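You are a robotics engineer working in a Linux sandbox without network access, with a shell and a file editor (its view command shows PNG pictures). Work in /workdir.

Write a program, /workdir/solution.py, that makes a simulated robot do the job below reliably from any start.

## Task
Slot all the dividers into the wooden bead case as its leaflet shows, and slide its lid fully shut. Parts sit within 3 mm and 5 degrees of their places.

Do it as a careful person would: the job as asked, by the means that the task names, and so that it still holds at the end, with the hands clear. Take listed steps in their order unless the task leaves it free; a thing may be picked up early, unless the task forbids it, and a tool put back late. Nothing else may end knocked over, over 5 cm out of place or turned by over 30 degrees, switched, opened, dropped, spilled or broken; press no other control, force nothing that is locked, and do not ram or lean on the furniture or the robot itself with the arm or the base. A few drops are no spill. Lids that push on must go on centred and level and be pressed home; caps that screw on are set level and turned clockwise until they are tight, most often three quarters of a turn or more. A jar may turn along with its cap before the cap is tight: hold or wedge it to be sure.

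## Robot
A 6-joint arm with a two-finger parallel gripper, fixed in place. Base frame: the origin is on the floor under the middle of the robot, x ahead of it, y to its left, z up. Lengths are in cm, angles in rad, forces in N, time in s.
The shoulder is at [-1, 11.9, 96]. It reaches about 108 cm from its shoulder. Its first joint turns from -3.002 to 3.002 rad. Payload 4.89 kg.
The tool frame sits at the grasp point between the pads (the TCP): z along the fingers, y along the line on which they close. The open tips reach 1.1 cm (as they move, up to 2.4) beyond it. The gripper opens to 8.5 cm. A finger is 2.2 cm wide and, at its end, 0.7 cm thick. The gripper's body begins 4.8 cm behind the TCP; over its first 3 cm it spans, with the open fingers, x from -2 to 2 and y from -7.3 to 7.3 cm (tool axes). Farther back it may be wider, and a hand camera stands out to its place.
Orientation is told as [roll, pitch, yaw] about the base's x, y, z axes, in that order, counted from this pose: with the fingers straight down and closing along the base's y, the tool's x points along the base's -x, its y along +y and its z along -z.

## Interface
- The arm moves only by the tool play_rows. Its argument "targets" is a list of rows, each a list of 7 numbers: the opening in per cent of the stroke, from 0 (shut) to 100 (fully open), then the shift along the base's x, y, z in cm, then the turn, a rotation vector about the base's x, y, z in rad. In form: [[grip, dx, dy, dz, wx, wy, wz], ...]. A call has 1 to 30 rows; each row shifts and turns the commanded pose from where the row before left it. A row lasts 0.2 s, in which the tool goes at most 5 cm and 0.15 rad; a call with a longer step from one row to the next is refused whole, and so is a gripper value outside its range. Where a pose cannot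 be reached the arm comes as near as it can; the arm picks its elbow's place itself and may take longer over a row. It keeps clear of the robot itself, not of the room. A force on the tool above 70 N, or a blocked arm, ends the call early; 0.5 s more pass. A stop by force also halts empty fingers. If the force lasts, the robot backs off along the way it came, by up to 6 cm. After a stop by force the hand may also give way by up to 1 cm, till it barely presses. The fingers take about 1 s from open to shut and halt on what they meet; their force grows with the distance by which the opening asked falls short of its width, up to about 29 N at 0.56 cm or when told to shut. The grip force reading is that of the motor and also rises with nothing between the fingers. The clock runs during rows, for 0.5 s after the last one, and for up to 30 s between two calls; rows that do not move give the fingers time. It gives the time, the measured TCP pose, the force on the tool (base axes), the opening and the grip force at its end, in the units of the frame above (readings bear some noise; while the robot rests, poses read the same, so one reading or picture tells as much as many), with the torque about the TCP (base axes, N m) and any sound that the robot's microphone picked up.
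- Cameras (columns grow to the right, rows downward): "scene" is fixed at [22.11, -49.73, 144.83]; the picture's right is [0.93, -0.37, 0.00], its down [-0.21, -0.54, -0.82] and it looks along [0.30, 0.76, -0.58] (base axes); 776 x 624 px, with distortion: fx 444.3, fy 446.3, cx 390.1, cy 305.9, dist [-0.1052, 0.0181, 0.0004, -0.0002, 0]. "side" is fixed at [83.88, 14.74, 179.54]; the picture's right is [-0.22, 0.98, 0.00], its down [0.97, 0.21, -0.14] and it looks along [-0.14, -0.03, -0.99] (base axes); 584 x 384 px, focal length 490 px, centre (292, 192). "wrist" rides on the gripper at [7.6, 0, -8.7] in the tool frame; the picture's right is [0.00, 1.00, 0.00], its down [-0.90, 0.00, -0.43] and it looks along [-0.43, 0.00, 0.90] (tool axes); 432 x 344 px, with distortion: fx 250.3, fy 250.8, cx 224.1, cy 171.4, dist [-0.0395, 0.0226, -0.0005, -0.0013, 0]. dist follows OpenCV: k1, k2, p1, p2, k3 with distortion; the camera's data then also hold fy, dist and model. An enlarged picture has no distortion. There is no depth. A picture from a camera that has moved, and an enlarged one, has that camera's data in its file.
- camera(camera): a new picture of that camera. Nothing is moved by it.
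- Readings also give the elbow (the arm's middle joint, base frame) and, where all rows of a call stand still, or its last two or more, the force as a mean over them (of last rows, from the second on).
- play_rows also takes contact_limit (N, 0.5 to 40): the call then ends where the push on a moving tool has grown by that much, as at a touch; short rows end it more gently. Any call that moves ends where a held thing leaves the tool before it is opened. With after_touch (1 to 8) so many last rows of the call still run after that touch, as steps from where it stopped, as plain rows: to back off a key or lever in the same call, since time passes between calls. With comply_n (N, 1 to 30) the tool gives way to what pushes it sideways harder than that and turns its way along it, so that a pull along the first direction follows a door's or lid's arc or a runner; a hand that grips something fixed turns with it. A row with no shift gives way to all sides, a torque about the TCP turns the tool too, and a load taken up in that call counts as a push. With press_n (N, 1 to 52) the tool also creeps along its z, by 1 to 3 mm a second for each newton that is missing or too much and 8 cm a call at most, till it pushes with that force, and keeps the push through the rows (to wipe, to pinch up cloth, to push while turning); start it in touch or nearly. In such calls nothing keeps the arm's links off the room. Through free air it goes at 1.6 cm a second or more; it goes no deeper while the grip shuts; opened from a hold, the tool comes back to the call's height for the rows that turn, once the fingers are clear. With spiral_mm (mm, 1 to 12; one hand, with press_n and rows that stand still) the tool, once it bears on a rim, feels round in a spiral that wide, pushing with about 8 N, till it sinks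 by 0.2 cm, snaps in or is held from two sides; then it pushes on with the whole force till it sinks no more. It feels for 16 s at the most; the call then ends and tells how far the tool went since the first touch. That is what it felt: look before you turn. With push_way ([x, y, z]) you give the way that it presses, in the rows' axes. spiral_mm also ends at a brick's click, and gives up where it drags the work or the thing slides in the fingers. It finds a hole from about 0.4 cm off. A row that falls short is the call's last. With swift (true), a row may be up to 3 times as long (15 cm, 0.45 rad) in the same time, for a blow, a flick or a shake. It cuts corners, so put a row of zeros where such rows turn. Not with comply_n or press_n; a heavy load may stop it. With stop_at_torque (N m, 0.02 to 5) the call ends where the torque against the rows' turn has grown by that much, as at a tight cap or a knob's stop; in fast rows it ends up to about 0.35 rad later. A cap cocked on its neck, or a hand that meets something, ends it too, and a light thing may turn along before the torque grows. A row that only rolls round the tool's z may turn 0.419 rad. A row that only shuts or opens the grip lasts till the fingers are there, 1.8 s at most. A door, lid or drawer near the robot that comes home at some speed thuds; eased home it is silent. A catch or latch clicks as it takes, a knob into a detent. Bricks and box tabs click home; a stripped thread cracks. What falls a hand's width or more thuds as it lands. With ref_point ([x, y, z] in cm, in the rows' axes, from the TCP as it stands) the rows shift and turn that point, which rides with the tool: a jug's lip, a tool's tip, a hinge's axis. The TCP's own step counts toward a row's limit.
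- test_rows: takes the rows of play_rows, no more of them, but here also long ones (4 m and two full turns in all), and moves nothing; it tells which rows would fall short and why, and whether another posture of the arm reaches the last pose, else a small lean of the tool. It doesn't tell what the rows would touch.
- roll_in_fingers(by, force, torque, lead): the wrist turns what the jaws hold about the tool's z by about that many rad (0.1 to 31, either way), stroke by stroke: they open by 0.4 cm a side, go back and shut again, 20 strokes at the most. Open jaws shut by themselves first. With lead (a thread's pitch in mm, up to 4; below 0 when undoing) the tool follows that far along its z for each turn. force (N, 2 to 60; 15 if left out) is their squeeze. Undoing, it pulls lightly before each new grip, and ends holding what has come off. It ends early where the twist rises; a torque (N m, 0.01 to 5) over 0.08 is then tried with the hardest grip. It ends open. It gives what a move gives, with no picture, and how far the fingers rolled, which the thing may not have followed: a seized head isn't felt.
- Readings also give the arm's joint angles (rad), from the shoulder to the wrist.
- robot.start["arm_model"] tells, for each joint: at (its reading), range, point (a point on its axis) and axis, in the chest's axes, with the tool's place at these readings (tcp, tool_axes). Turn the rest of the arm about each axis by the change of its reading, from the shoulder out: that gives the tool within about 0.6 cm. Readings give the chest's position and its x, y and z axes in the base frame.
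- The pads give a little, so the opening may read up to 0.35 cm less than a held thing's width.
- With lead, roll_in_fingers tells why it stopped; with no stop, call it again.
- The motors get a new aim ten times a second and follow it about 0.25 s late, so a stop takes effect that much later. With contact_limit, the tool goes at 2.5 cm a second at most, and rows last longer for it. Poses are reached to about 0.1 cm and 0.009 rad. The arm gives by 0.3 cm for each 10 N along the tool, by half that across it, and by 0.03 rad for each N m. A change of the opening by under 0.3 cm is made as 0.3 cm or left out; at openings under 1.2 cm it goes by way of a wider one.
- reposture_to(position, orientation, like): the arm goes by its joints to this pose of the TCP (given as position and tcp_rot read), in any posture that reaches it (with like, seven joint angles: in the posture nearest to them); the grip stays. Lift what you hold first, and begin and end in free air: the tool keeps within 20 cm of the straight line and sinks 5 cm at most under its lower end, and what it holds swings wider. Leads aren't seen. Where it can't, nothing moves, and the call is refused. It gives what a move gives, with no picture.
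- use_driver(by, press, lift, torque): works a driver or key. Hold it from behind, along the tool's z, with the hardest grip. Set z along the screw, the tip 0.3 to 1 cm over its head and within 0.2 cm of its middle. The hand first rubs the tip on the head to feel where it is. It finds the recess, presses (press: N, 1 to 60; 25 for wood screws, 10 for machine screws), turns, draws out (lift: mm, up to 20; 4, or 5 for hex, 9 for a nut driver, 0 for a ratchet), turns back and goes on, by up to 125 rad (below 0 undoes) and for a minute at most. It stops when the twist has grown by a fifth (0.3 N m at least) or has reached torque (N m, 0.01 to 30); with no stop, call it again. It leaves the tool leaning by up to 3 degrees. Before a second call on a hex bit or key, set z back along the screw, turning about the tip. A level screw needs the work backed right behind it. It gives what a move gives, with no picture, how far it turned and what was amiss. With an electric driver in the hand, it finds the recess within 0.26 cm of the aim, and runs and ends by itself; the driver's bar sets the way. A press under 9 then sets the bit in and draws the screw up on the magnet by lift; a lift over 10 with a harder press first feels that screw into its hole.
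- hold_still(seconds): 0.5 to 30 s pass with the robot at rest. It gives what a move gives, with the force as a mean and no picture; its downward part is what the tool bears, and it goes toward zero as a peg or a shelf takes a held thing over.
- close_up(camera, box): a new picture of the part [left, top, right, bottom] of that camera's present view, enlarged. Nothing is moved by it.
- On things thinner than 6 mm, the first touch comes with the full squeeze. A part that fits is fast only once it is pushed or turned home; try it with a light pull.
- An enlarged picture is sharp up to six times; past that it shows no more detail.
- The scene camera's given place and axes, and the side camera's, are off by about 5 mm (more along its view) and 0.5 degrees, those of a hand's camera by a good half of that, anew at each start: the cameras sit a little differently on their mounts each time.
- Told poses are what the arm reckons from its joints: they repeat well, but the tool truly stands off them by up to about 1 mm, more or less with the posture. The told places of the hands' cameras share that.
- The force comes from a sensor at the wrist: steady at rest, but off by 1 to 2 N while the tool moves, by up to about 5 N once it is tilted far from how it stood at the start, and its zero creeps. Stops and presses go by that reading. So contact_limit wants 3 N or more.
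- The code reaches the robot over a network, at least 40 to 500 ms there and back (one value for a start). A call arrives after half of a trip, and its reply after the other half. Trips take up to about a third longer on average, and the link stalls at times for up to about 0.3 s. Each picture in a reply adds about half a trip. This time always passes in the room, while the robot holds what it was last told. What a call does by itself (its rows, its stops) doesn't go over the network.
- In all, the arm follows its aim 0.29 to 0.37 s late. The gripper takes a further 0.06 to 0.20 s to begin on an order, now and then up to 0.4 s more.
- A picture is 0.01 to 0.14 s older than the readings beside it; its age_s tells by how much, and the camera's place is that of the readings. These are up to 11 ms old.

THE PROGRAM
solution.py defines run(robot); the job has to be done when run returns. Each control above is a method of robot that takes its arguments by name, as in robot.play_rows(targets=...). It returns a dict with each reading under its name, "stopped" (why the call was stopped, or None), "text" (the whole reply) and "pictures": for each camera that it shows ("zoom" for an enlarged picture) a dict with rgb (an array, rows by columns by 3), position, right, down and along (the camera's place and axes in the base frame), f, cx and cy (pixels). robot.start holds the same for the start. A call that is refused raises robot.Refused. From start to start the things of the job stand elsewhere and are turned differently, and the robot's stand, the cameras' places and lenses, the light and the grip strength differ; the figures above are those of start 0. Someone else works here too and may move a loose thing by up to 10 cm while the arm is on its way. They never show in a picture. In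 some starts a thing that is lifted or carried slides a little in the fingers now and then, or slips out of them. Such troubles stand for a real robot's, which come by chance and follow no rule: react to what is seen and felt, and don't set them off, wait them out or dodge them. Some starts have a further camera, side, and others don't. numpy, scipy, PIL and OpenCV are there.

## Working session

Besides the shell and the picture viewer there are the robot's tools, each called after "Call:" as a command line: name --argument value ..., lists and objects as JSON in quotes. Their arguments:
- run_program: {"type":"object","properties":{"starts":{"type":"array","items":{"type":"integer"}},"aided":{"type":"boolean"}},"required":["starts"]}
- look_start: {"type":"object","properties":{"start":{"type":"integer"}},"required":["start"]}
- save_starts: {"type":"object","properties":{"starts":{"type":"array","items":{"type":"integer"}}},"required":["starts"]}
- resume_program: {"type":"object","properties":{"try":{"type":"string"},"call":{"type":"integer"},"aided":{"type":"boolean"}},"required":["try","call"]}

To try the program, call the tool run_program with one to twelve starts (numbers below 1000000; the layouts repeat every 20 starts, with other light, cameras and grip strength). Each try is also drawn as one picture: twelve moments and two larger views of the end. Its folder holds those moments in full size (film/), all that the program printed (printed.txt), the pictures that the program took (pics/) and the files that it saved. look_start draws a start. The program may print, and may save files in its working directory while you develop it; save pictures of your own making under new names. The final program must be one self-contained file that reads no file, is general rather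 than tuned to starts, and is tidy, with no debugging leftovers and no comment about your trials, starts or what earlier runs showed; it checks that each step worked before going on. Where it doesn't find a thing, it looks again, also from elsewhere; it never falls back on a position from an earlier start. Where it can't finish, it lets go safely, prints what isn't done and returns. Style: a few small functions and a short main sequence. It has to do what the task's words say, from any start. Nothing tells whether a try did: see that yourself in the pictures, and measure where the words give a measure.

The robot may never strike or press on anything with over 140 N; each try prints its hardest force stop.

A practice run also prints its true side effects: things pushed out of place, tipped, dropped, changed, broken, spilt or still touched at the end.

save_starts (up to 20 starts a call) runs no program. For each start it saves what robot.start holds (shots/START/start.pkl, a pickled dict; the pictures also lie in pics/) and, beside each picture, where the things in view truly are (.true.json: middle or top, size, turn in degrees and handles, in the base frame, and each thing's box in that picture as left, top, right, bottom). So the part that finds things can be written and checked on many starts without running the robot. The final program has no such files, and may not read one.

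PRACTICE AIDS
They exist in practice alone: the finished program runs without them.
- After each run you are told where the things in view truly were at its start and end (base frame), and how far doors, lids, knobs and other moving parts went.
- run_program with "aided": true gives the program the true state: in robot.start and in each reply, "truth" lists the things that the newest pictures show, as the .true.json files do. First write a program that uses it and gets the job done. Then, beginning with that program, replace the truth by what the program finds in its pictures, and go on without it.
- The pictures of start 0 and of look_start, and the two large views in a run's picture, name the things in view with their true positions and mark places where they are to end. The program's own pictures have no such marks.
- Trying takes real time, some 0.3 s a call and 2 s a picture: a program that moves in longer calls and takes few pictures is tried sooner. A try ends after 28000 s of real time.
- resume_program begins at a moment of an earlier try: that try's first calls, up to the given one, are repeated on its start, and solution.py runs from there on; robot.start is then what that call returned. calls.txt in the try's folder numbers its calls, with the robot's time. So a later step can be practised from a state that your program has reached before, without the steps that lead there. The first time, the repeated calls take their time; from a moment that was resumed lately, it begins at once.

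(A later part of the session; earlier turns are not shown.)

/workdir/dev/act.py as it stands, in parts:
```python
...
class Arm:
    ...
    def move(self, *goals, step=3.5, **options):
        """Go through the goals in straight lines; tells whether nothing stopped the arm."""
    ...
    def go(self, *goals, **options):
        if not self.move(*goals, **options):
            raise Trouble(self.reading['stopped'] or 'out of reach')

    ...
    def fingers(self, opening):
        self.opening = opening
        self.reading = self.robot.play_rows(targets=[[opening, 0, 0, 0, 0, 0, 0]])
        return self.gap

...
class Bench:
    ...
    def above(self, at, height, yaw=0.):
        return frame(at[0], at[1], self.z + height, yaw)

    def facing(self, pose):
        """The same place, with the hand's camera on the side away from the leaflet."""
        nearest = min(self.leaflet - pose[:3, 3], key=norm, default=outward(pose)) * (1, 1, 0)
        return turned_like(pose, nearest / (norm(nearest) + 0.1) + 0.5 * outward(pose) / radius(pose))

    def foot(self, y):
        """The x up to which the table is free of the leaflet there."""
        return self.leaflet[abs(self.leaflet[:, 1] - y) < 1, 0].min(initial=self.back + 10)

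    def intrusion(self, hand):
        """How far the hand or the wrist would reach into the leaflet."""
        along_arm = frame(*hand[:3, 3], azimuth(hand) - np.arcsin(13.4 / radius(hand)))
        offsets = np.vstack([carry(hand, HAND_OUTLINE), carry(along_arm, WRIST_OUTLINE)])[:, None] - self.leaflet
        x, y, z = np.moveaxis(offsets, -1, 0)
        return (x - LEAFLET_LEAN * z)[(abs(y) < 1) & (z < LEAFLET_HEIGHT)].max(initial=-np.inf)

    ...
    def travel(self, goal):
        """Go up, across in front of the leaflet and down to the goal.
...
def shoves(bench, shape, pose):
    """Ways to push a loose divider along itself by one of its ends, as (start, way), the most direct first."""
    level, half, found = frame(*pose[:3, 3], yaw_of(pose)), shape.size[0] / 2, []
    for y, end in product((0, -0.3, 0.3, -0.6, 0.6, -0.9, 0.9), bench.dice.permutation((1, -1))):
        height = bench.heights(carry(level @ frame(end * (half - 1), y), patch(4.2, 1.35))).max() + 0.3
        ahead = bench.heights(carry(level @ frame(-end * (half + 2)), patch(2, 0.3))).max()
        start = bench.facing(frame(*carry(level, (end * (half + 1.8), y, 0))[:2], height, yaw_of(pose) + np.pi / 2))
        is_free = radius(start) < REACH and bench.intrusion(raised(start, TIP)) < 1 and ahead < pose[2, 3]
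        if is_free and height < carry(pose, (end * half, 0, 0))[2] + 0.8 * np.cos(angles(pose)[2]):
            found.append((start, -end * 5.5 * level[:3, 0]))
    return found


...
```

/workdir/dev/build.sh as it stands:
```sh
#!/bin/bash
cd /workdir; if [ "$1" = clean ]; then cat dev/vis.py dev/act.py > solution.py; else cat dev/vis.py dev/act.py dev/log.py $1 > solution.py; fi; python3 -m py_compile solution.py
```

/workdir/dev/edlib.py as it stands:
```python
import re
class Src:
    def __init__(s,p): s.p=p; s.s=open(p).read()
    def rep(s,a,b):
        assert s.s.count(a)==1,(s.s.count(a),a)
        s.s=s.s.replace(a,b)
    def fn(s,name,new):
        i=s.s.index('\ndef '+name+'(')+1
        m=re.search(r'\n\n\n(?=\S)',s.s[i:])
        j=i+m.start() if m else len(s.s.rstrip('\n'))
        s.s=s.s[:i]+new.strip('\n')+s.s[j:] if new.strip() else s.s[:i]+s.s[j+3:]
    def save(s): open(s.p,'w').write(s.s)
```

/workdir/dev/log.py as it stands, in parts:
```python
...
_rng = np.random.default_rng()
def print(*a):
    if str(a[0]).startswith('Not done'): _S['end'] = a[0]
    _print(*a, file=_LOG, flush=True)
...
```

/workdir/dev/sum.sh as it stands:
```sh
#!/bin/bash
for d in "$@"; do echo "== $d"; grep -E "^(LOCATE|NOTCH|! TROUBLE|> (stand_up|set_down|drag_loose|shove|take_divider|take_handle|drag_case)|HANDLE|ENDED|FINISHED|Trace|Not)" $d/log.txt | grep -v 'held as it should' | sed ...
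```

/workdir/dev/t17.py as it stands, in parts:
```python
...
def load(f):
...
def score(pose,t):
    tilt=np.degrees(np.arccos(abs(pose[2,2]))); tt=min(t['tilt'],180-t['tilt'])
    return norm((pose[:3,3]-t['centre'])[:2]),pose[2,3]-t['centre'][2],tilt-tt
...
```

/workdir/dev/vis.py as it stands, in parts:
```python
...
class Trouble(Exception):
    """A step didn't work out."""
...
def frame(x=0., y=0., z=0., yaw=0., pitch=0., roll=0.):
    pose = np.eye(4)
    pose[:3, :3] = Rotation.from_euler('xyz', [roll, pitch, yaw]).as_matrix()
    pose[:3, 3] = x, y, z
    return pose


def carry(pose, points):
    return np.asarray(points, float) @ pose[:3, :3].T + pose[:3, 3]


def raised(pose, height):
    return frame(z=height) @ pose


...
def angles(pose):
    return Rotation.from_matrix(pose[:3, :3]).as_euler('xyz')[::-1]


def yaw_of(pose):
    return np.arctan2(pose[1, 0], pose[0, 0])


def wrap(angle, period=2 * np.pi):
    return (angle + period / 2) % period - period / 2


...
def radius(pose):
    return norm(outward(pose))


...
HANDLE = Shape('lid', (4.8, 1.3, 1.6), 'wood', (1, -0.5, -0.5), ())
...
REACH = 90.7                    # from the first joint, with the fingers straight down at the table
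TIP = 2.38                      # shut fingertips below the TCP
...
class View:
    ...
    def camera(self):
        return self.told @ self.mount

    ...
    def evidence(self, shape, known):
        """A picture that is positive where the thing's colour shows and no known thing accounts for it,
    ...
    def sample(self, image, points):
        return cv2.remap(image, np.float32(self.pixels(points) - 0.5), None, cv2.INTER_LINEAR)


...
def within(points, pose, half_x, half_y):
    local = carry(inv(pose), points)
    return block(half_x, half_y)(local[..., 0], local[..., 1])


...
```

View /tmp/m.png

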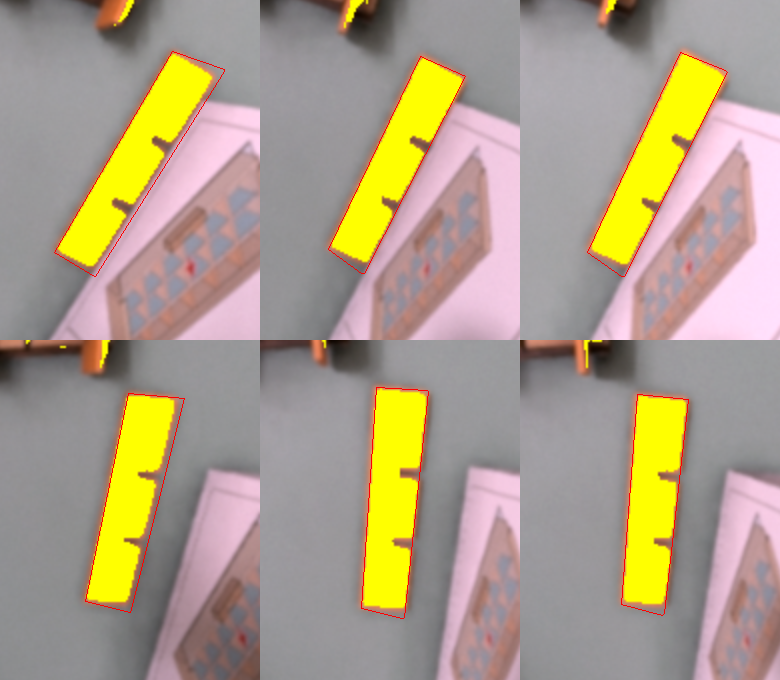

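```bash
cd /workdir && cat > dev/t20.py <<'E'
import sys,pickle,glob
sys.path.insert(0,'dev')
from t17 import *
def one(f):
    try: x=load(f)
    except Exception: x=None
    if not x: return None
    shape,views,d,t=x; table=d['table']; size=np.array(shape.size)
    body=(qmc.Halton(3,scramble=False).random(100)-0.5)*(size+0.08); images=[v.evidence(shape,d['known']) for v in views]
    random=np.random.default_rng(0)
    def cover(g):
        turns=Rotation.from_euler('xyz',g[:,:2:-1]).as_matrix(); points=body@turns.transpose(0,2,1)+g[:,None,:3]
        total=np.minimum(g[:,2]-abs(turns[:,2])@size/2-table+0.1,0)*0.02
        for view,image in zip(views,images):
            ray=g[:,:3]-view.camera[:3,3]
            total+=abs(np.einsum('ni,nij->nj',ray,turns))@(size.prod()/size)/norm(ray,axis=1)**3*view.sample(image,points).mean(axis=1)
        return total
    best=np.r_[d['pose'][:3,3],angles(d['pose'])]
    mean=np.r_[best[:2],table+0.15,best[3],0,np.pi/2]; spread=np.diag([1,1,0,0.1,0,0])**2
    for _ in range(10):
        g=random.multivariate_normal(mean,spread,200); b=g[np.argsort(-cover(g))[:20]]
        spread=0.3*spread+0.7*(b-mean).T@(b-mean)/len(b); mean=b.mean(axis=0)
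    c=cover(np.array([best,mean]))
    return f,c[1]/c[0],t['centre'][2]-table,min(t['tilt'],180-t['tilt']),score(d['pose'],t)[2]
if __name__=='__main__':
    R=[r for r in Pool(2).map(one,sorted(glob.glob('runs/0[2-4]*/stray*.pkl'))) if r]
    flat=[r for r in R if r[2]<0.3 and r[3]>86]; rest=[r for r in R if r not in flat]
    print(len(flat),'flat:',np.sort([r[1] for r in flat]).round(2)[:25])
    print([(r[0][5:8],round(r[1],2),round(r[4])) for r in flat if abs(r[4])>8])
    print(len(rest),'others:',[(round(r[1],2),round(r[2],1),r[3]) for r in sorted(rest,key=lambda r:-r[1])[:25]])
E
time timeout 550 python3 dev/t20.py | sed 's/np.float64//g'
```

```text
95 flat: [0.87 0.88 0.91 0.91 0.91 0.92 0.92 0.92 0.93 0.93 0.93 0.93 0.93 0.93
 0.93 0.94 0.94 0.94 0.94 0.94 0.94 0.95 0.95 0.95 0.95]
[('023', (1.14), -11), ('023', (0.94), -11), ('023', (0.93), -12), ('023', (0.91), -13), ('023', (0.92), -16), ('023', (0.91), -14), ('023', (0.94), -14), ('023', (0.93), -12), ('023', (0.93), -13), ('023', (0.93), -9), ('023', (0.95), -10), ('023', (0.97), -9), ('024', (0.95), -14), ('024', (0.95), -8), ('025', (0.94), -11), ('028', (0.95), -10), ('028', (0.94), -10), ('028', (0.93), -9), ('028', (0.94), -11), ('041', (0.91), -37), ('041', (1.06), -13), ('041', (1.01), -31), ('041', (0.87), -46), ('041', (0.96), -30), ('041', (1.09), -9), ('041', (1.07), -13), ('041', (1.07), -12), ('041', (0.93), -30), ('042', (0.95), -39), ('042', (0.88), -41), ('042', (1.04), -16), ('042', (0.93), -28), ('042', (0.92), -24), ('042', (1.07), -14), ('042', (0.95), -24)]
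179 others: [((1.08), (0.4), 90), ((1.08), (0.4), 90), ((1.08), (0.4), 90), ((1.05), (0.4), 90), ((1.05), (0.4), 87), ((1.04), (0.4), 90), ((1.02), (0.3), 86), ((1.02), (0.4), 90), ((1.0), (0.7), 90), ((0.99), (0.3), 90), ((0.99), (0.4), 90), ((0.98), (0.3), 85), ((0.98), (0.3), 86), ((0.97), (0.4), 90), ((0.97), (0.4), 90), ((0.97), (0.4), 85), ((0.96), (0.4), 82), ((0.96), (0.3), 86), ((0.96), (1.7), 90), ((0.95), (0.3), 86), ((0.95), (0.7), 90), ((0.95), (0.3), 86), ((0.95), (0.7), 90), ((0.94), (0.4), 78), ((0.94), (0.7), 90)]
real	1m0.865s
user	1m7.770s
sys	0m35.170s
```

```bash
cd /workdir && cat >> dev/t20.py <<'E'
    print('TILTED',[(round(r[1],2),round(r[2],1),r[3],round(r[4])) for r in sorted(rest,key=lambda r:-r[1]) if r[3]+r[4]<76][:12])
E
timeout 550 python3 dev/t20.py | grep TILTED | sed 's/np.float64//g'
```

```text
TILTED [((0.94), (0.4), 78, -4), ((0.94), (0.4), 78, -4), ((0.92), (1.7), 90, -18), ((0.92), (1.7), 90, -17), ((0.9), (1.7), 90, -18), ((0.89), (1.7), 90, -16), ((0.88), (1.4), 63, 10), ((0.86), (1.7), 90, -17), ((0.85), (1.7), 90, -24), ((0.84), (1.7), 90, -23), ((0.84), (1.7), 90, -16), ((0.82), (1.7), 90, -15)]
```

```bash
cd /workdir && python3 - <<'E'
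import sys; sys.path.insert(0,'dev')
from edlib import Src
v=Src('dev/vis.py')
v.fn('locate','''
def locate(views, shape, known, rough, table):
    """The pose of the middle of a thing that lies anyhow: where it covers the most of its colour in all views.
    A divider that seems to lean up from the table is taken to lie flat, if that covers nearly as much."""
    size = np.array(shape.size)
    body = (qmc.Halton(3, scramble=False).random(100) - 0.5) * (size + 0.08)
    images = [view.evidence(shape, known) for view in views]
    random = np.random.default_rng(0)

    def cover(guesses):
        turns = Rotation.from_euler('xyz', guesses[:, :2:-1]).as_matrix()
        points = body @ turns.transpose(0, 2, 1) + guesses[:, None, :3]
        total = np.minimum(guesses[:, 2] - abs(turns[:, 2]) @ size / 2 - table + 0.1, 0) * 0.02
        for view, image in zip(views, images):
            ray = guesses[:, :3] - view.camera[:3, 3]
            area = abs(np.einsum('ni,nij->nj', ray, turns)) @ (size.prod() / size) / norm(ray, axis=1) ** 3
            total += area * view.sample(image, points).mean(axis=1)
        return total

    def climb(near, height, roll, slack):
        mean, spread = np.array([*near[:2, 3], table + height, yaw_of(near), 0, roll]), np.diag(slack) ** 2
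        for _ in range(16):
            guesses = random.multivariate_normal(mean, spread, 300)
            best = guesses[np.argsort(-cover(guesses))[:30]]
            spread = 0.3 * spread + 0.7 * (best - mean).T @ (best - mean) / len(best)
            mean = best.mean(axis=0)
        return cover(mean[None])[0], frame(*mean[:5], wrap(mean[5], np.pi))

    starts = product((1, 3.5), (0.3, np.pi / 2, -0.3))
    score, pose = max((climb(rough, *start, (1, 1, 1, 0.1, 0.15, 0.35)) for start in starts), key=lambda top: top[0])
    if shape is not HANDLE and abs(pose[2, 2]) > 0.2 and pose[2, 3] - abs(pose[2, :3]) @ size / 2 < table + 0.4:
        flat_score, flat = climb(pose, size[1] / 2, np.pi / 2, (1, 1, 0, 0.1, 0, 0))
        return flat if flat_score > 0.86 * score else pose
    return pose
''')
v.save()
E
cat > dev/t21.py <<'E'
import sys,glob
sys.path.insert(0,'dev')
from t17 import *
def one(f):
    x=load(f)
    if not x: return None
    shape,views,d,t=x
    p=locate(views,shape,d['known'],d['rough'],d['table'])
    return f[5:8]+f[-6:-4],np.round(score(d['pose'],t),1).tolist(),np.round(score(p,t),1).tolist()
if __name__=='__main__':
    R=[r for r in Pool(2).map(one,sorted(glob.glob('runs/04*/stray*.pkl')+glob.glob('runs/031*/stray*.pkl'))) if r]
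    print(len(R))
    for r in R:
        if abs(r[2][2])>9 or r[2][0]>0.4 or abs(r[2][1])>0.5: print(r)
E
time timeout 560 python3 dev/t21.py
```

```text
65
('03103', [0.1, 0.3, 13.1], [0.1, 0.3, 13.1])
('03102', [0.1, -0.3, 11.8], [0.1, -0.3, 11.8])
('03103', [0.2, 0.0, -17.6], [0.2, 0.0, -17.6])
('03104', [0.2, -0.2, -16.9], [0.2, -0.2, -16.9])
('03105', [0.1, 0.0, -18.0], [0.1, 0.0, -18.0])
('03108', [0.1, -0.1, 9.7], [0.1, -0.1, 9.7])
('03109', [0.2, 0.2, 9.6], [0.2, 0.2, 9.6])
('03106', [0.2, 0.6, -0.9], [0.2, 0.6, -0.9])
('03114', [0.6, 0.4, 6.3], [0.6, 0.4, 6.3])
('03101', [0.1, 0.2, 9.2], [0.1, 0.2, 9.2])
('04001', [0.3, 1.0, 19.1], [0.3, 1.0, 19.1])
('04101', [0.6, 0.2, 1.8], [0.6, 0.2, 1.8])
real	0m58.227s
user	1m45.500s
sys	0m2.302s
```

```bash
cd /workdir && python3 - <<'E'
import sys; sys.path.insert(0,'dev')
from edlib import Src
a=Src('dev/act.py')
a.rep("""        is_free = radius(start) < REACH and bench.intrusion(raised(start, TIP)) < 1 and ahead < pose[2, 3]
        if is_free and height < carry(pose, (end * half, 0, 0))[2] + 0.8 * np.cos(angles(pose)[2]):
            found.append((start, -end * 5.5 * level[:3, 0]))
""","""        way = -end * 5.5 * level[:3, 0]
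        hands = raised(start, TIP), frame(*way) @ raised(start, TIP)
        is_free = ahead < pose[2, 3] and all(radius(hand) < REACH and bench.intrusion(hand) < 1 for hand in hands)
        if is_free and height < carry(pose, (end * half, 0, 0))[2] + 0.8 * np.cos(angles(pose)[2]):
            found.append((start, way))
""")
a.save()
E
cat > dev/inj_foot2.py <<'E'
_td = take_divider
_when = [int(_rng.integers(0, 2)), 2]
def take_divider(bench, shape):
    r = _td(bench, shape); arm = bench.arm
    if len(bench.seated) in _when:
        _when.remove(len(bench.seated))
        ys = [y for y in np.arange(-15, 22, 1.) if bench.foot(y) < bench.back + 5 and radius(frame(bench.foot(y) - 3, y)) < REACH + 1
              and not within(np.array([[bench.foot(y) - 4, y + d, 0] for d in (-7, 0, 7)]), bench.case, 11, 8).any()
              and not within(np.array([[bench.foot(y) - 4, y + d, 0] for d in (-7, 0, 7)]), bench.rack, 7, 12).any()]
        if not ys: print('NO PLACE'); return r
        y = _rng.choice(ys)
        tips = bench.facing(bench.above((bench.foot(y) - _rng.uniform(2.5, 4), y), 5, np.pi / 2 + _rng.uniform(-0.15, 0.15)))
        hand = frame(*tips[:3, 3], pitch=-0.55) @ frame(z=TIP, yaw=yaw_of(tips))
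        bench.travel(hand @ frame(z=8)); arm.move(hand, step=1, contact_limit=5); arm.fingers(20); arm.go(arm.aim @ frame(z=7))
        raise Trouble('injected')
    return r
SLOTS = SLOTS[:4]
def shut_lid(bench): pass
E
dev/build.sh dev/inj_foot2.py
```

```text
(no output)
```

Call:
run_program --starts '[285,288,289,292,297,298]' --aided true

```text
start 285: the program ran to its end; ended at 525 s after 233 calls; force stops 0; side effects: none; picture: runs/043_start285/film.png
truly, at the start (base frame, cm): wooden bead case middle [71.6, 0.1, 76.1], turned 96.0 degrees; long divider middle [74.9, 30.4, 76.0], turned -90.0 degrees; long divider middle [83.9, 30.4, 76.0], turned -90.0 degrees; short divider middle [68.9, 30.4, 76.0], turned -90.0 degrees; short divider middle [71.9, 30.4, 76.0], turned -90.0 degrees; short divider middle [77.9, 30.4, 76.0], turned -90.0 degrees; short divider middle [80.9, 30.4, 76.0], turned -90.0 degrees; short divider middle [86.9, 30.4, 76.0], turned -90.0 degrees; sliding lid middle [71.9, -23.5, 74.9], turned 108.0 degrees; pink melon bead middle [70.1, -46.0, 75.8], turned -90.0 degrees; gold spacer bead middle [75.3, -46.0, 75.4], turned -90.0 degrees
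truly, at the end (base frame, cm): wooden bead case middle [71.6, 0.0, 76.1], turned 96.0 degrees; long divider middle [69.7, -0.2, 75.8], turned 96.0 degrees; long divider middle [73.5, 0.2, 75.8], turned -84.0 degrees; short divider middle [72.2, -5.7, 75.8], turned 6.0 degrees; short divider middle [71.0, 5.8, 75.8], turned 6.0 degrees; short divider middle [77.6, 30.4, 76.0], turned -90.0 degrees; short divider middle [80.6, 30.4, 76.0], turned -90.0 degrees; short divider middle [86.6, 30.4, 76.0], turned -90.0 degrees; sliding lid middle [71.9, -23.5, 74.9], turned 108.0 degrees; case leaflet middle [97.5, 1.8, 88.9], turned -95.0 degrees; divider rack middle [77.6, 30.4, 74.8], turned -90.0 degrees; sample stand middle [87.1, -35.5, 82.3], turned -70.0 degrees
FINISHED
4 troubles

start 288: the program ran to its end; ended at 1852 s after 605 calls; force stops 0; side effects: none; picture: runs/043_start288/film.png
truly, at the start (base frame, cm): wooden bead case middle [60.2, -4.8, 76.1], turned -11.0 degrees; long divider middle [60.8, 18.5, 76.0], turned -102.0 degrees; long divider middle [69.6, 16.6, 76.0], turned -102.0 degrees; short divider middle [55.0, 19.8, 76.0], turned -102.0 degrees; short divider middle [57.9, 19.2, 76.0], turned -102.0 degrees; short divider middle [63.7, 17.9, 76.0], turned -102.0 degrees; short divider middle [66.7, 17.3, 76.0], turned -102.0 degrees; short divider middle [72.5, 16.0, 76.0], turned -102.0 degrees; sliding lid middle [56.8, -31.5, 74.9], turned 83.0 degrees; divider rack middle [63.7, 17.9, 74.8], turned -102.0 degrees
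truly, at the end (base frame, cm): wooden bead case middle [59.7, -5.7, 76.1], turned -15.0 degrees; long divider middle [60.2, -3.9, 75.8], turned 164.0 degrees; long divider middle [59.3, -7.5, 75.8], turned 164.0 degrees; short divider middle [79.3, 1.6, 75.4], turned 90.0 degrees; short divider middle [65.3, -7.3, 75.8], turned -106.0 degrees; short divider middle [63.9, 17.8, 76.0], turned -103.0 degrees; short divider middle [66.9, 17.2, 76.0], turned -103.0 degrees; short divider middle [54.2, -4.1, 75.8], turned -106.0 degrees; sliding lid middle [56.8, -31.5, 74.9], turned 83.0 degrees; case leaflet middle [84.6, 2.3, 88.9], turned -90.0 degrees; divider rack middle [64.0, 17.8, 74.8], turned -103.0 degrees; sample stand middle [72.1, -40.5, 82.3], turned -70.0 degrees; purple round bead middle [65.5, -51.0, 75.7], turned -90.0 degrees; pin board middle [62.9, -51.0, 74.7], turned -90.0 degrees; gold spacer bead middle [60.3, -51.0, 75.4], turned -90.0 degrees; yellow round bead middle [70.7, -51.0, 75.7], turned -90.0 degrees
FINISHED
33 troubles

start 289: the program ran to its end; ended at 1121 s after 424 calls; force stops 0; side effects: none; picture: runs/043_start289/film.png
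truly, at the start (base frame, cm): wooden bead case middle [70.3, -6.5, 76.1], turned 51.0 degrees; long divider middle [69.1, 19.2, 76.0], turned -91.0 degrees; long divider middle [78.1, 19.1, 76.0], turned -91.0 degrees; short divider middle [63.1, 19.3, 76.0], turned -91.0 degrees; short divider middle [66.1, 19.3, 76.0], turned -91.0 degrees; short divider middle [72.1, 19.2, 76.0], turned -91.0 degrees; short divider middle [75.1, 19.1, 76.0], turned -91.0 degrees; short divider middle [81.1, 19.0, 76.0], turned -91.0 degrees; sliding lid middle [66.9, -29.3, 74.9], turned -171.0 degrees
truly, at the end (base frame, cm): wooden bead case middle [65.9, -7.3, 76.1], turned 53.0 degrees; long divider middle [64.4, -6.1, 75.8], turned 53.0 degrees; long divider middle [67.5, -8.3, 75.8], turned -127.0 degrees; short divider middle [62.5, -11.9, 75.8], turned 144.0 degrees; short divider middle [69.4, -2.6, 75.8], turned 143.0 degrees; short divider middle [71.3, 19.2, 76.0], turned -90.0 degrees; short divider middle [74.3, 19.2, 76.0], turned -90.0 degrees; short divider middle [80.3, 19.2, 76.0], turned -90.0 degrees; sliding lid middle [66.9, -29.3, 74.9], turned -171.0 degrees; case leaflet middle [90.5, 1.5, 88.9], turned -89.0 degrees; divider rack middle [71.3, 19.2, 74.8], turned -90.0 degrees
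FINISHED
17 troubles

start 292: the program ran to its end; ended at 799 s after 363 calls; force stops 0; side effects: none; picture: runs/043_start292/film.png
truly, at the start (base frame, cm): wooden bead case middle [64.6, 1.8, 76.1], turned -144.0 degrees; long divider middle [61.5, 31.0, 76.0], turned -109.0 degrees; long divider middle [70.0, 28.1, 76.0], turned -109.0 degrees; short divider middle [55.8, 32.9, 76.0], turned -109.0 degrees; short divider middle [58.6, 32.0, 76.0], turned -109.0 degrees; short divider middle [64.3, 30.0, 76.0], turned -109.0 degrees; short divider middle [67.2, 29.0, 76.0], turned -109.0 degrees; short divider middle [72.8, 27.1, 76.0], turned -109.0 degrees; sliding lid middle [60.2, -27.0, 74.9], turned 135.0 degrees; divider rack middle [64.3, 30.0, 74.8], turned -109.0 degrees
truly, at the end (base frame, cm): wooden bead case middle [65.5, -4.7, 76.1], turned -143.0 degrees; long divider middle [66.7, -6.2, 75.8], turned -143.0 degrees; long divider middle [64.4, -3.2, 75.8], turned -143.0 degrees; short divider middle [70.2, -1.2, 75.8], turned -53.0 degrees; short divider middle [60.9, -8.1, 75.8], turned 127.0 degrees; short divider middle [64.0, 30.1, 76.0], turned -108.0 degrees; short divider middle [66.9, 29.2, 76.0], turned -109.0 degrees; short divider middle [72.5, 27.3, 76.0], turned -109.0 degrees; sliding lid middle [60.2, -27.0, 74.9], turned 135.0 degrees; case leaflet middle [88.3, 0.2, 88.9], turned -90.0 degrees; sample stand middle [77.1, -35.5, 82.3], turned -70.0 degrees; pink melon bead middle [60.1, -46.0, 75.8], turned -90.0 degrees; gold spacer bead middle [65.3, -46.0, 75.4], turned -90.0 degrees; divider rack middle [64.0, 30.1, 74.8], turned -109.0 degrees; pin board middle [67.9, -46.0, 74.7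], turned -90.0 degrees; purple round bead middle [70.5, -46.0, 75.7], turned -90.0 degrees
FINISHED
12 troubles

start 297: the program ran to its end; ended at 721 s after 326 calls; force stops 0; side effects: none; picture: runs/043_start297/film.png
truly, at the start (base frame, cm): wooden bead case middle [60.9, 1.3, 76.1], turned -69.0 degrees; long divider middle [54.1, 31.3, 76.0], turned -61.0 degrees; long divider middle [62.0, 35.7, 76.0], turned -61.0 degrees; short divider middle [48.9, 28.4, 76.0], turned -61.0 degrees; short divider middle [51.5, 29.9, 76.0], turned -61.0 degrees; short divider middle [56.7, 32.8, 76.0], turned -61.0 degrees; short divider middle [59.3, 34.3, 76.0], turned -61.0 degrees; short divider middle [64.6, 37.2, 76.0], turned -61.0 degrees; sliding lid middle [54.7, -25.2, 74.9], turned 73.0 degrees; pink melon bead middle [55.1, -41.0, 75.8], turned -90.0 degrees; gold spacer bead middle [60.3, -41.0, 75.4], turned -90.0 degrees; sample stand middle [72.1, -30.5, 82.3], turned -70.0 degrees; pin board middle [62.9, -41.0, 74.7], turned -90.0 degrees; purple round bead middle [65.5, -41.0, 75.7], turned -90.0 degrees
truly, at the end (base frame, cm): wooden bead case middle [60.9, 1.2, 76.1], turned -70.0 degrees; long divider middle [62.7, 1.9, 75.8], turned -70.0 degrees; long divider middle [59.1, 0.6, 75.8], turned -70.0 degrees; short divider middle [58.9, 6.7, 75.8], turned 20.0 degrees; short divider middle [62.9, -4.2, 75.8], turned 20.0 degrees; short divider middle [56.9, 32.9, 76.0], turned -62.0 degrees; short divider middle [59.5, 34.3, 76.0], turned -62.0 degrees; short divider middle [64.8, 37.2, 76.0], turned -62.0 degrees; sliding lid middle [54.7, -25.2, 74.9], turned 73.0 degrees; sample stand middle [72.1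, -30.5, 82.3], turned -70.0 degrees; case leaflet middle [83.5, 17.4, 88.9], turned -92.0 degrees; purple round bead middle [65.5, -41.0, 75.7], turned -90.0 degrees; gold spacer bead middle [60.3, -41.0, 75.4], turned -90.0 degrees; pin board middle [62.9, -41.0, 74.7], turned -90.0 degrees; divider rack middle [56.8, 32.9, 74.8], turned -62.0 degrees; pink melon bead middle [55.1, -41.0, 75.8], turned -90.0 degrees
FINISHED
11 troubles

start 298: the program ran to its end; ended at 865 s after 351 calls; force stops 0; side effects: none; picture: runs/043_start298/film.png
truly, at the start (base frame, cm): wooden bead case middle [69.7, -2.4, 76.1], turned 133.0 degrees; long divider middle [69.6, 25.2, 76.0], turned -83.0 degrees; long divider middle [78.5, 26.3, 76.0], turned -83.0 degrees; short divider middle [63.6, 24.4, 76.0], turned -83.0 degrees; short divider middle [66.6, 24.8, 76.0], turned -83.0 degrees; short divider middle [72.6, 25.6, 76.0], turned -83.0 degrees; short divider middle [75.5, 25.9, 76.0], turned -83.0 degrees; short divider middle [81.5, 26.7, 76.0], turned -83.0 degrees; sliding lid middle [68.0, -31.6, 74.9], turned -81.0 degrees
truly, at the end (base frame, cm): wooden bead case middle [69.7, -2.4, 76.1], turned 133.0 degrees; long divider middle [68.3, -3.8, 75.8], turned -47.0 degrees; long divider middle [71.1, -1.2, 75.8], turned -47.0 degrees; short divider middle [73.6, -6.7, 75.8], turned -137.0 degrees; short divider middle [65.7, 1.7, 75.8], turned 43.0 degrees; short divider middle [72.7, 25.6, 76.0], turned -83.0 degrees; short divider middle [75.6, 25.9, 76.0], turned -83.0 degrees; short divider middle [81.6, 26.7, 76.0], turned -83.0 degrees; sliding lid middle [68.0, -31.6, 74.9], turned -81.0 degrees; divider rack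 middle [72.7, 25.6, 74.8], turned -83.0 degrees; case leaflet middle [93.5, 0.4, 88.9], turned -92.0 degrees
FINISHED
11 troubles
```

```bash
cd /workdir && ls dev && cat dev/build.sh && wc -l dev/vis.py dev/act.py && W=260 dev/sum.sh runs/043_start288 | head -120
```

```text
act.py
act_v1.py
act_v2.py
act_v3.py
act_v4.py
act_v5.py
act_v6.py
act_v7.py
act_v8.py
act_v9.py
base.py
build.sh
c.sh
clean_v1.py
clean_v9.py
col.py
edlib.py
inj.py
inj_catch.py
inj_foot.py
inj_foot2.py
inj_lid.py
inj_reach.py
inj_res.py
inj_x.py
log.py
meas.py
meas2.py
mont.py
off.py
pic.py
res.py
sum.sh
t1.py
t10.py
t11.py
t12.py
t13.py
t14.py
t15.py
t16.py
t17.py
t18.py
t19.py
t2.py
t20.py
t21.py
t3.py
t4.py
t5.py
t6.py
t7.py
t8.py
t9.py
top.py
vis.py
vis_v2.py
vis_v3.py
vis_v5.py
vis_v8.py
vis_v9.py
x1.py
x2.py
x3.py
x6.npy
#!/bin/bash
cd /workdir; if [ "$1" = clean ]; then cat dev/vis.py dev/act.py > solution.py; else cat dev/vis.py dev/act.py dev/log.py $1 > solution.py; fi; python3 -m py_compile solution.py
  381 dev/vis.py
  981 dev/act.py
 1362 total
== runs/043_start288

> take_divider | ! fill_slot injected | 
LOCATE 1 [76.09, 6.11, 74.57] [91.4, -1.7, -79.9] TRUE ([76.0, 6.1, 74.1], -88.0, 90) | > shove | ! pick_up the lies out of grasp | 
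LOCATE 2 [76.09, 6.2, 74.54] [-87.9, -0.3, 83.5] TRUE ([76.0, 6.1, 74.1], -88.0, 90) | > drag_loose | ! pick_up the lies out of grasp | 
LOCATE 3 [74.38, 5.89, 74.5] [84.2, -1.6, -82.6] TRUE ([74.3, 5.9, 74.1], -96.0, 90) | ! pick_up the fingers missed the | 
LOCATE 4 [74.38, 5.97, 74.48] [84.0, -1.3, -81.6] TRUE ([74.3, 5.9, 74.1], -96.0, 90) | ! pick_up the fingers missed the | 
LOCATE 5 [74.41, 5.86, 74.54] [83.7, -1.4, -79.3] TRUE ([74.3, 5.9, 74.1], -96.0, 90) | > drag_loose | ! pick_up the lies out of grasp | 
LOCATE 6 [74.27, 3.38, 74.5] [83.9, -1.2, -79.7] TRUE ([74.1, 3.3, 74.1], -95.0, 90) | ! pick_up the fingers missed the | 
LOCATE 7 [74.26, 3.34, 74.52] [83.7, -1.5, -81.2] TRUE ([74.1, 3.3, 74.1], -95.0, 90) | ! pick_up the fingers missed the | 
LOCATE 8 [74.27, 3.42, 74.44] [83.9, -1.0, -81.0] TRUE ([74.1, 3.3, 74.1], -95.0, 90) | > shove | ! pick_up the lies out of grasp | 
LOCATE 9 [74.27, 3.42, 74.36] [83.9, -0.5, -80.9] TRUE ([74.1, 3.3, 74.1], -95.0, 90) | ! pick_up the fingers missed the | 
LOCATE 10 [74.26, 3.39, 74.16] [83.9, 0.0, -90.0] TRUE ([74.1, 3.3, 74.1], -95.0, 90) | ! pick_up the fingers missed the | 
LOCATE 11 [74.28, 3.42, 74.16] [83.9, 0.0, -90.0] TRUE ([74.1, 3.3, 74.1], -95.0, 90) | > drag_loose | ! pick_up the lies out of grasp | 
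LOCATE 12 [74.71, 5.44, 74.5] [84.3, -1.6, -82.8] TRUE ([74.6, 5.4, 74.1], -95.0, 90) | ! pick_up the fingers missed the | 
LOCATE 13 [74.72, 5.46, 74.42] [84.3, -1.5, -85.0] TRUE ([74.6, 5.4, 74.1], -95.0, 90) | ! pick_up the fingers missed the | 
LOCATE 14 [74.71, 5.42, 74.48] [84.0, -2.0, -85.9] TRUE ([74.6, 5.4, 74.1], -95.0, 90) | > drag_loose | ! pick_up the lies out of grasp | 
LOCATE 15 [74.63, 2.97, 74.41] [83.8, -1.5, -85.9] TRUE ([74.6, 2.9, 74.1], -95.0, 90) | ! pick_up the fingers missed the | 
LOCATE 16 [74.67, 2.95, 74.47] [83.8, -0.4, -79.4] TRUE ([74.6, 2.9, 74.1], -95.0, 90) | ! pick_up the fingers missed the | 
LOCATE 17 [74.65, 2.96, 74.46] [84.1, -1.5, -84.0] TRUE ([74.6, 2.9, 74.1], -95.0, 90) | > drag_loose | ! pick_up the lies out of grasp | 
LOCATE 18 [74.4, 0.54, 74.51] [83.8, -1.5, -81.2] TRUE ([74.3, 0.5, 74.1], -95.0, 90) | ! pick_up the fingers missed the | 
LOCATE 19 [74.37, 0.52, 74.52] [84.4, -1.8, -82.8] TRUE ([74.3, 0.5, 74.1], -95.0, 90) | ! pick_up the fingers missed the | 
LOCATE 20 [74.4, 0.55, 74.53] [83.9, -1.4, -80.1] TRUE ([74.3, 0.5, 74.1], -95.0, 90) | > shove | ! pick_up the lies out of grasp | 
LOCATE 21 [74.38, 0.54, 74.49] [84.3, -1.9, -84.8] TRUE ([74.3, 0.5, 74.1], -95.0, 90) | > set_down | ! pick_up the isn't held upright | 
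LOCATE 22 [68.02, -25.45, 74.31] [94.9, -1.4, 89.9] TRUE ([67.9, -25.5, 74.1], -84.0, 90) | U 0.59 | L 0.01 | > stand_up | top 0.36 | 
> take_divider | top 0.29 | 
> take_divider | ! fill_slot injected | 
LOCATE 23 [72.77, 16.07, 76.94] [76.4, 0.4, -8.7] TRUE ([72.6, 15.9, 76.0], -103.0, 0) | > drag_loose | ! pick_up the lies out of grasp | 
LOCATE 24 [72.76, 15.85, 76.85] [75.8, 2.5, -9.3] TRUE ([72.6, 15.8, 76.0], -103.0, 0) | > shove | ! pick_up the lies out of grasp | 
LOCATE 25 [72.73, 15.82, 76.91] [75.9, 1.2, -9.1] TRUE ([72.6, 15.8, 76.0], -103.0, 0) | > shove | ! pick_up the lies out of grasp | 
LOCATE 26 [72.74, 15.77, 76.8] [76.4, 5.8, -9.1] TRUE ([72.6, 15.8, 76.0], -103.0, 0) | > set_down | ! pick_up the isn't held upright | 
LOCATE 27 [69.21, -25.69, 74.13] [98.9, 0.1, -88.2] TRUE ([69.0, -25.8, 74.1], -80.0, 90) | U 0.01 | L 0.52 | > stand_up | top 0.0 | 
> take_divider | ! slot_in stopped in row 6: LEFT | 
LOCATE 28 [59.28, 19.23, 77.13] [75.8, 3.6, 8.1] TRUE ([59.2, 19.1, 77.0], -104.0, 0) | top 0.0 | ! slot_in the has caught on top of its slots | top 0.0 | ! slot_in the has caught on top of its slots | top 0.0 | FINISHED | 
```

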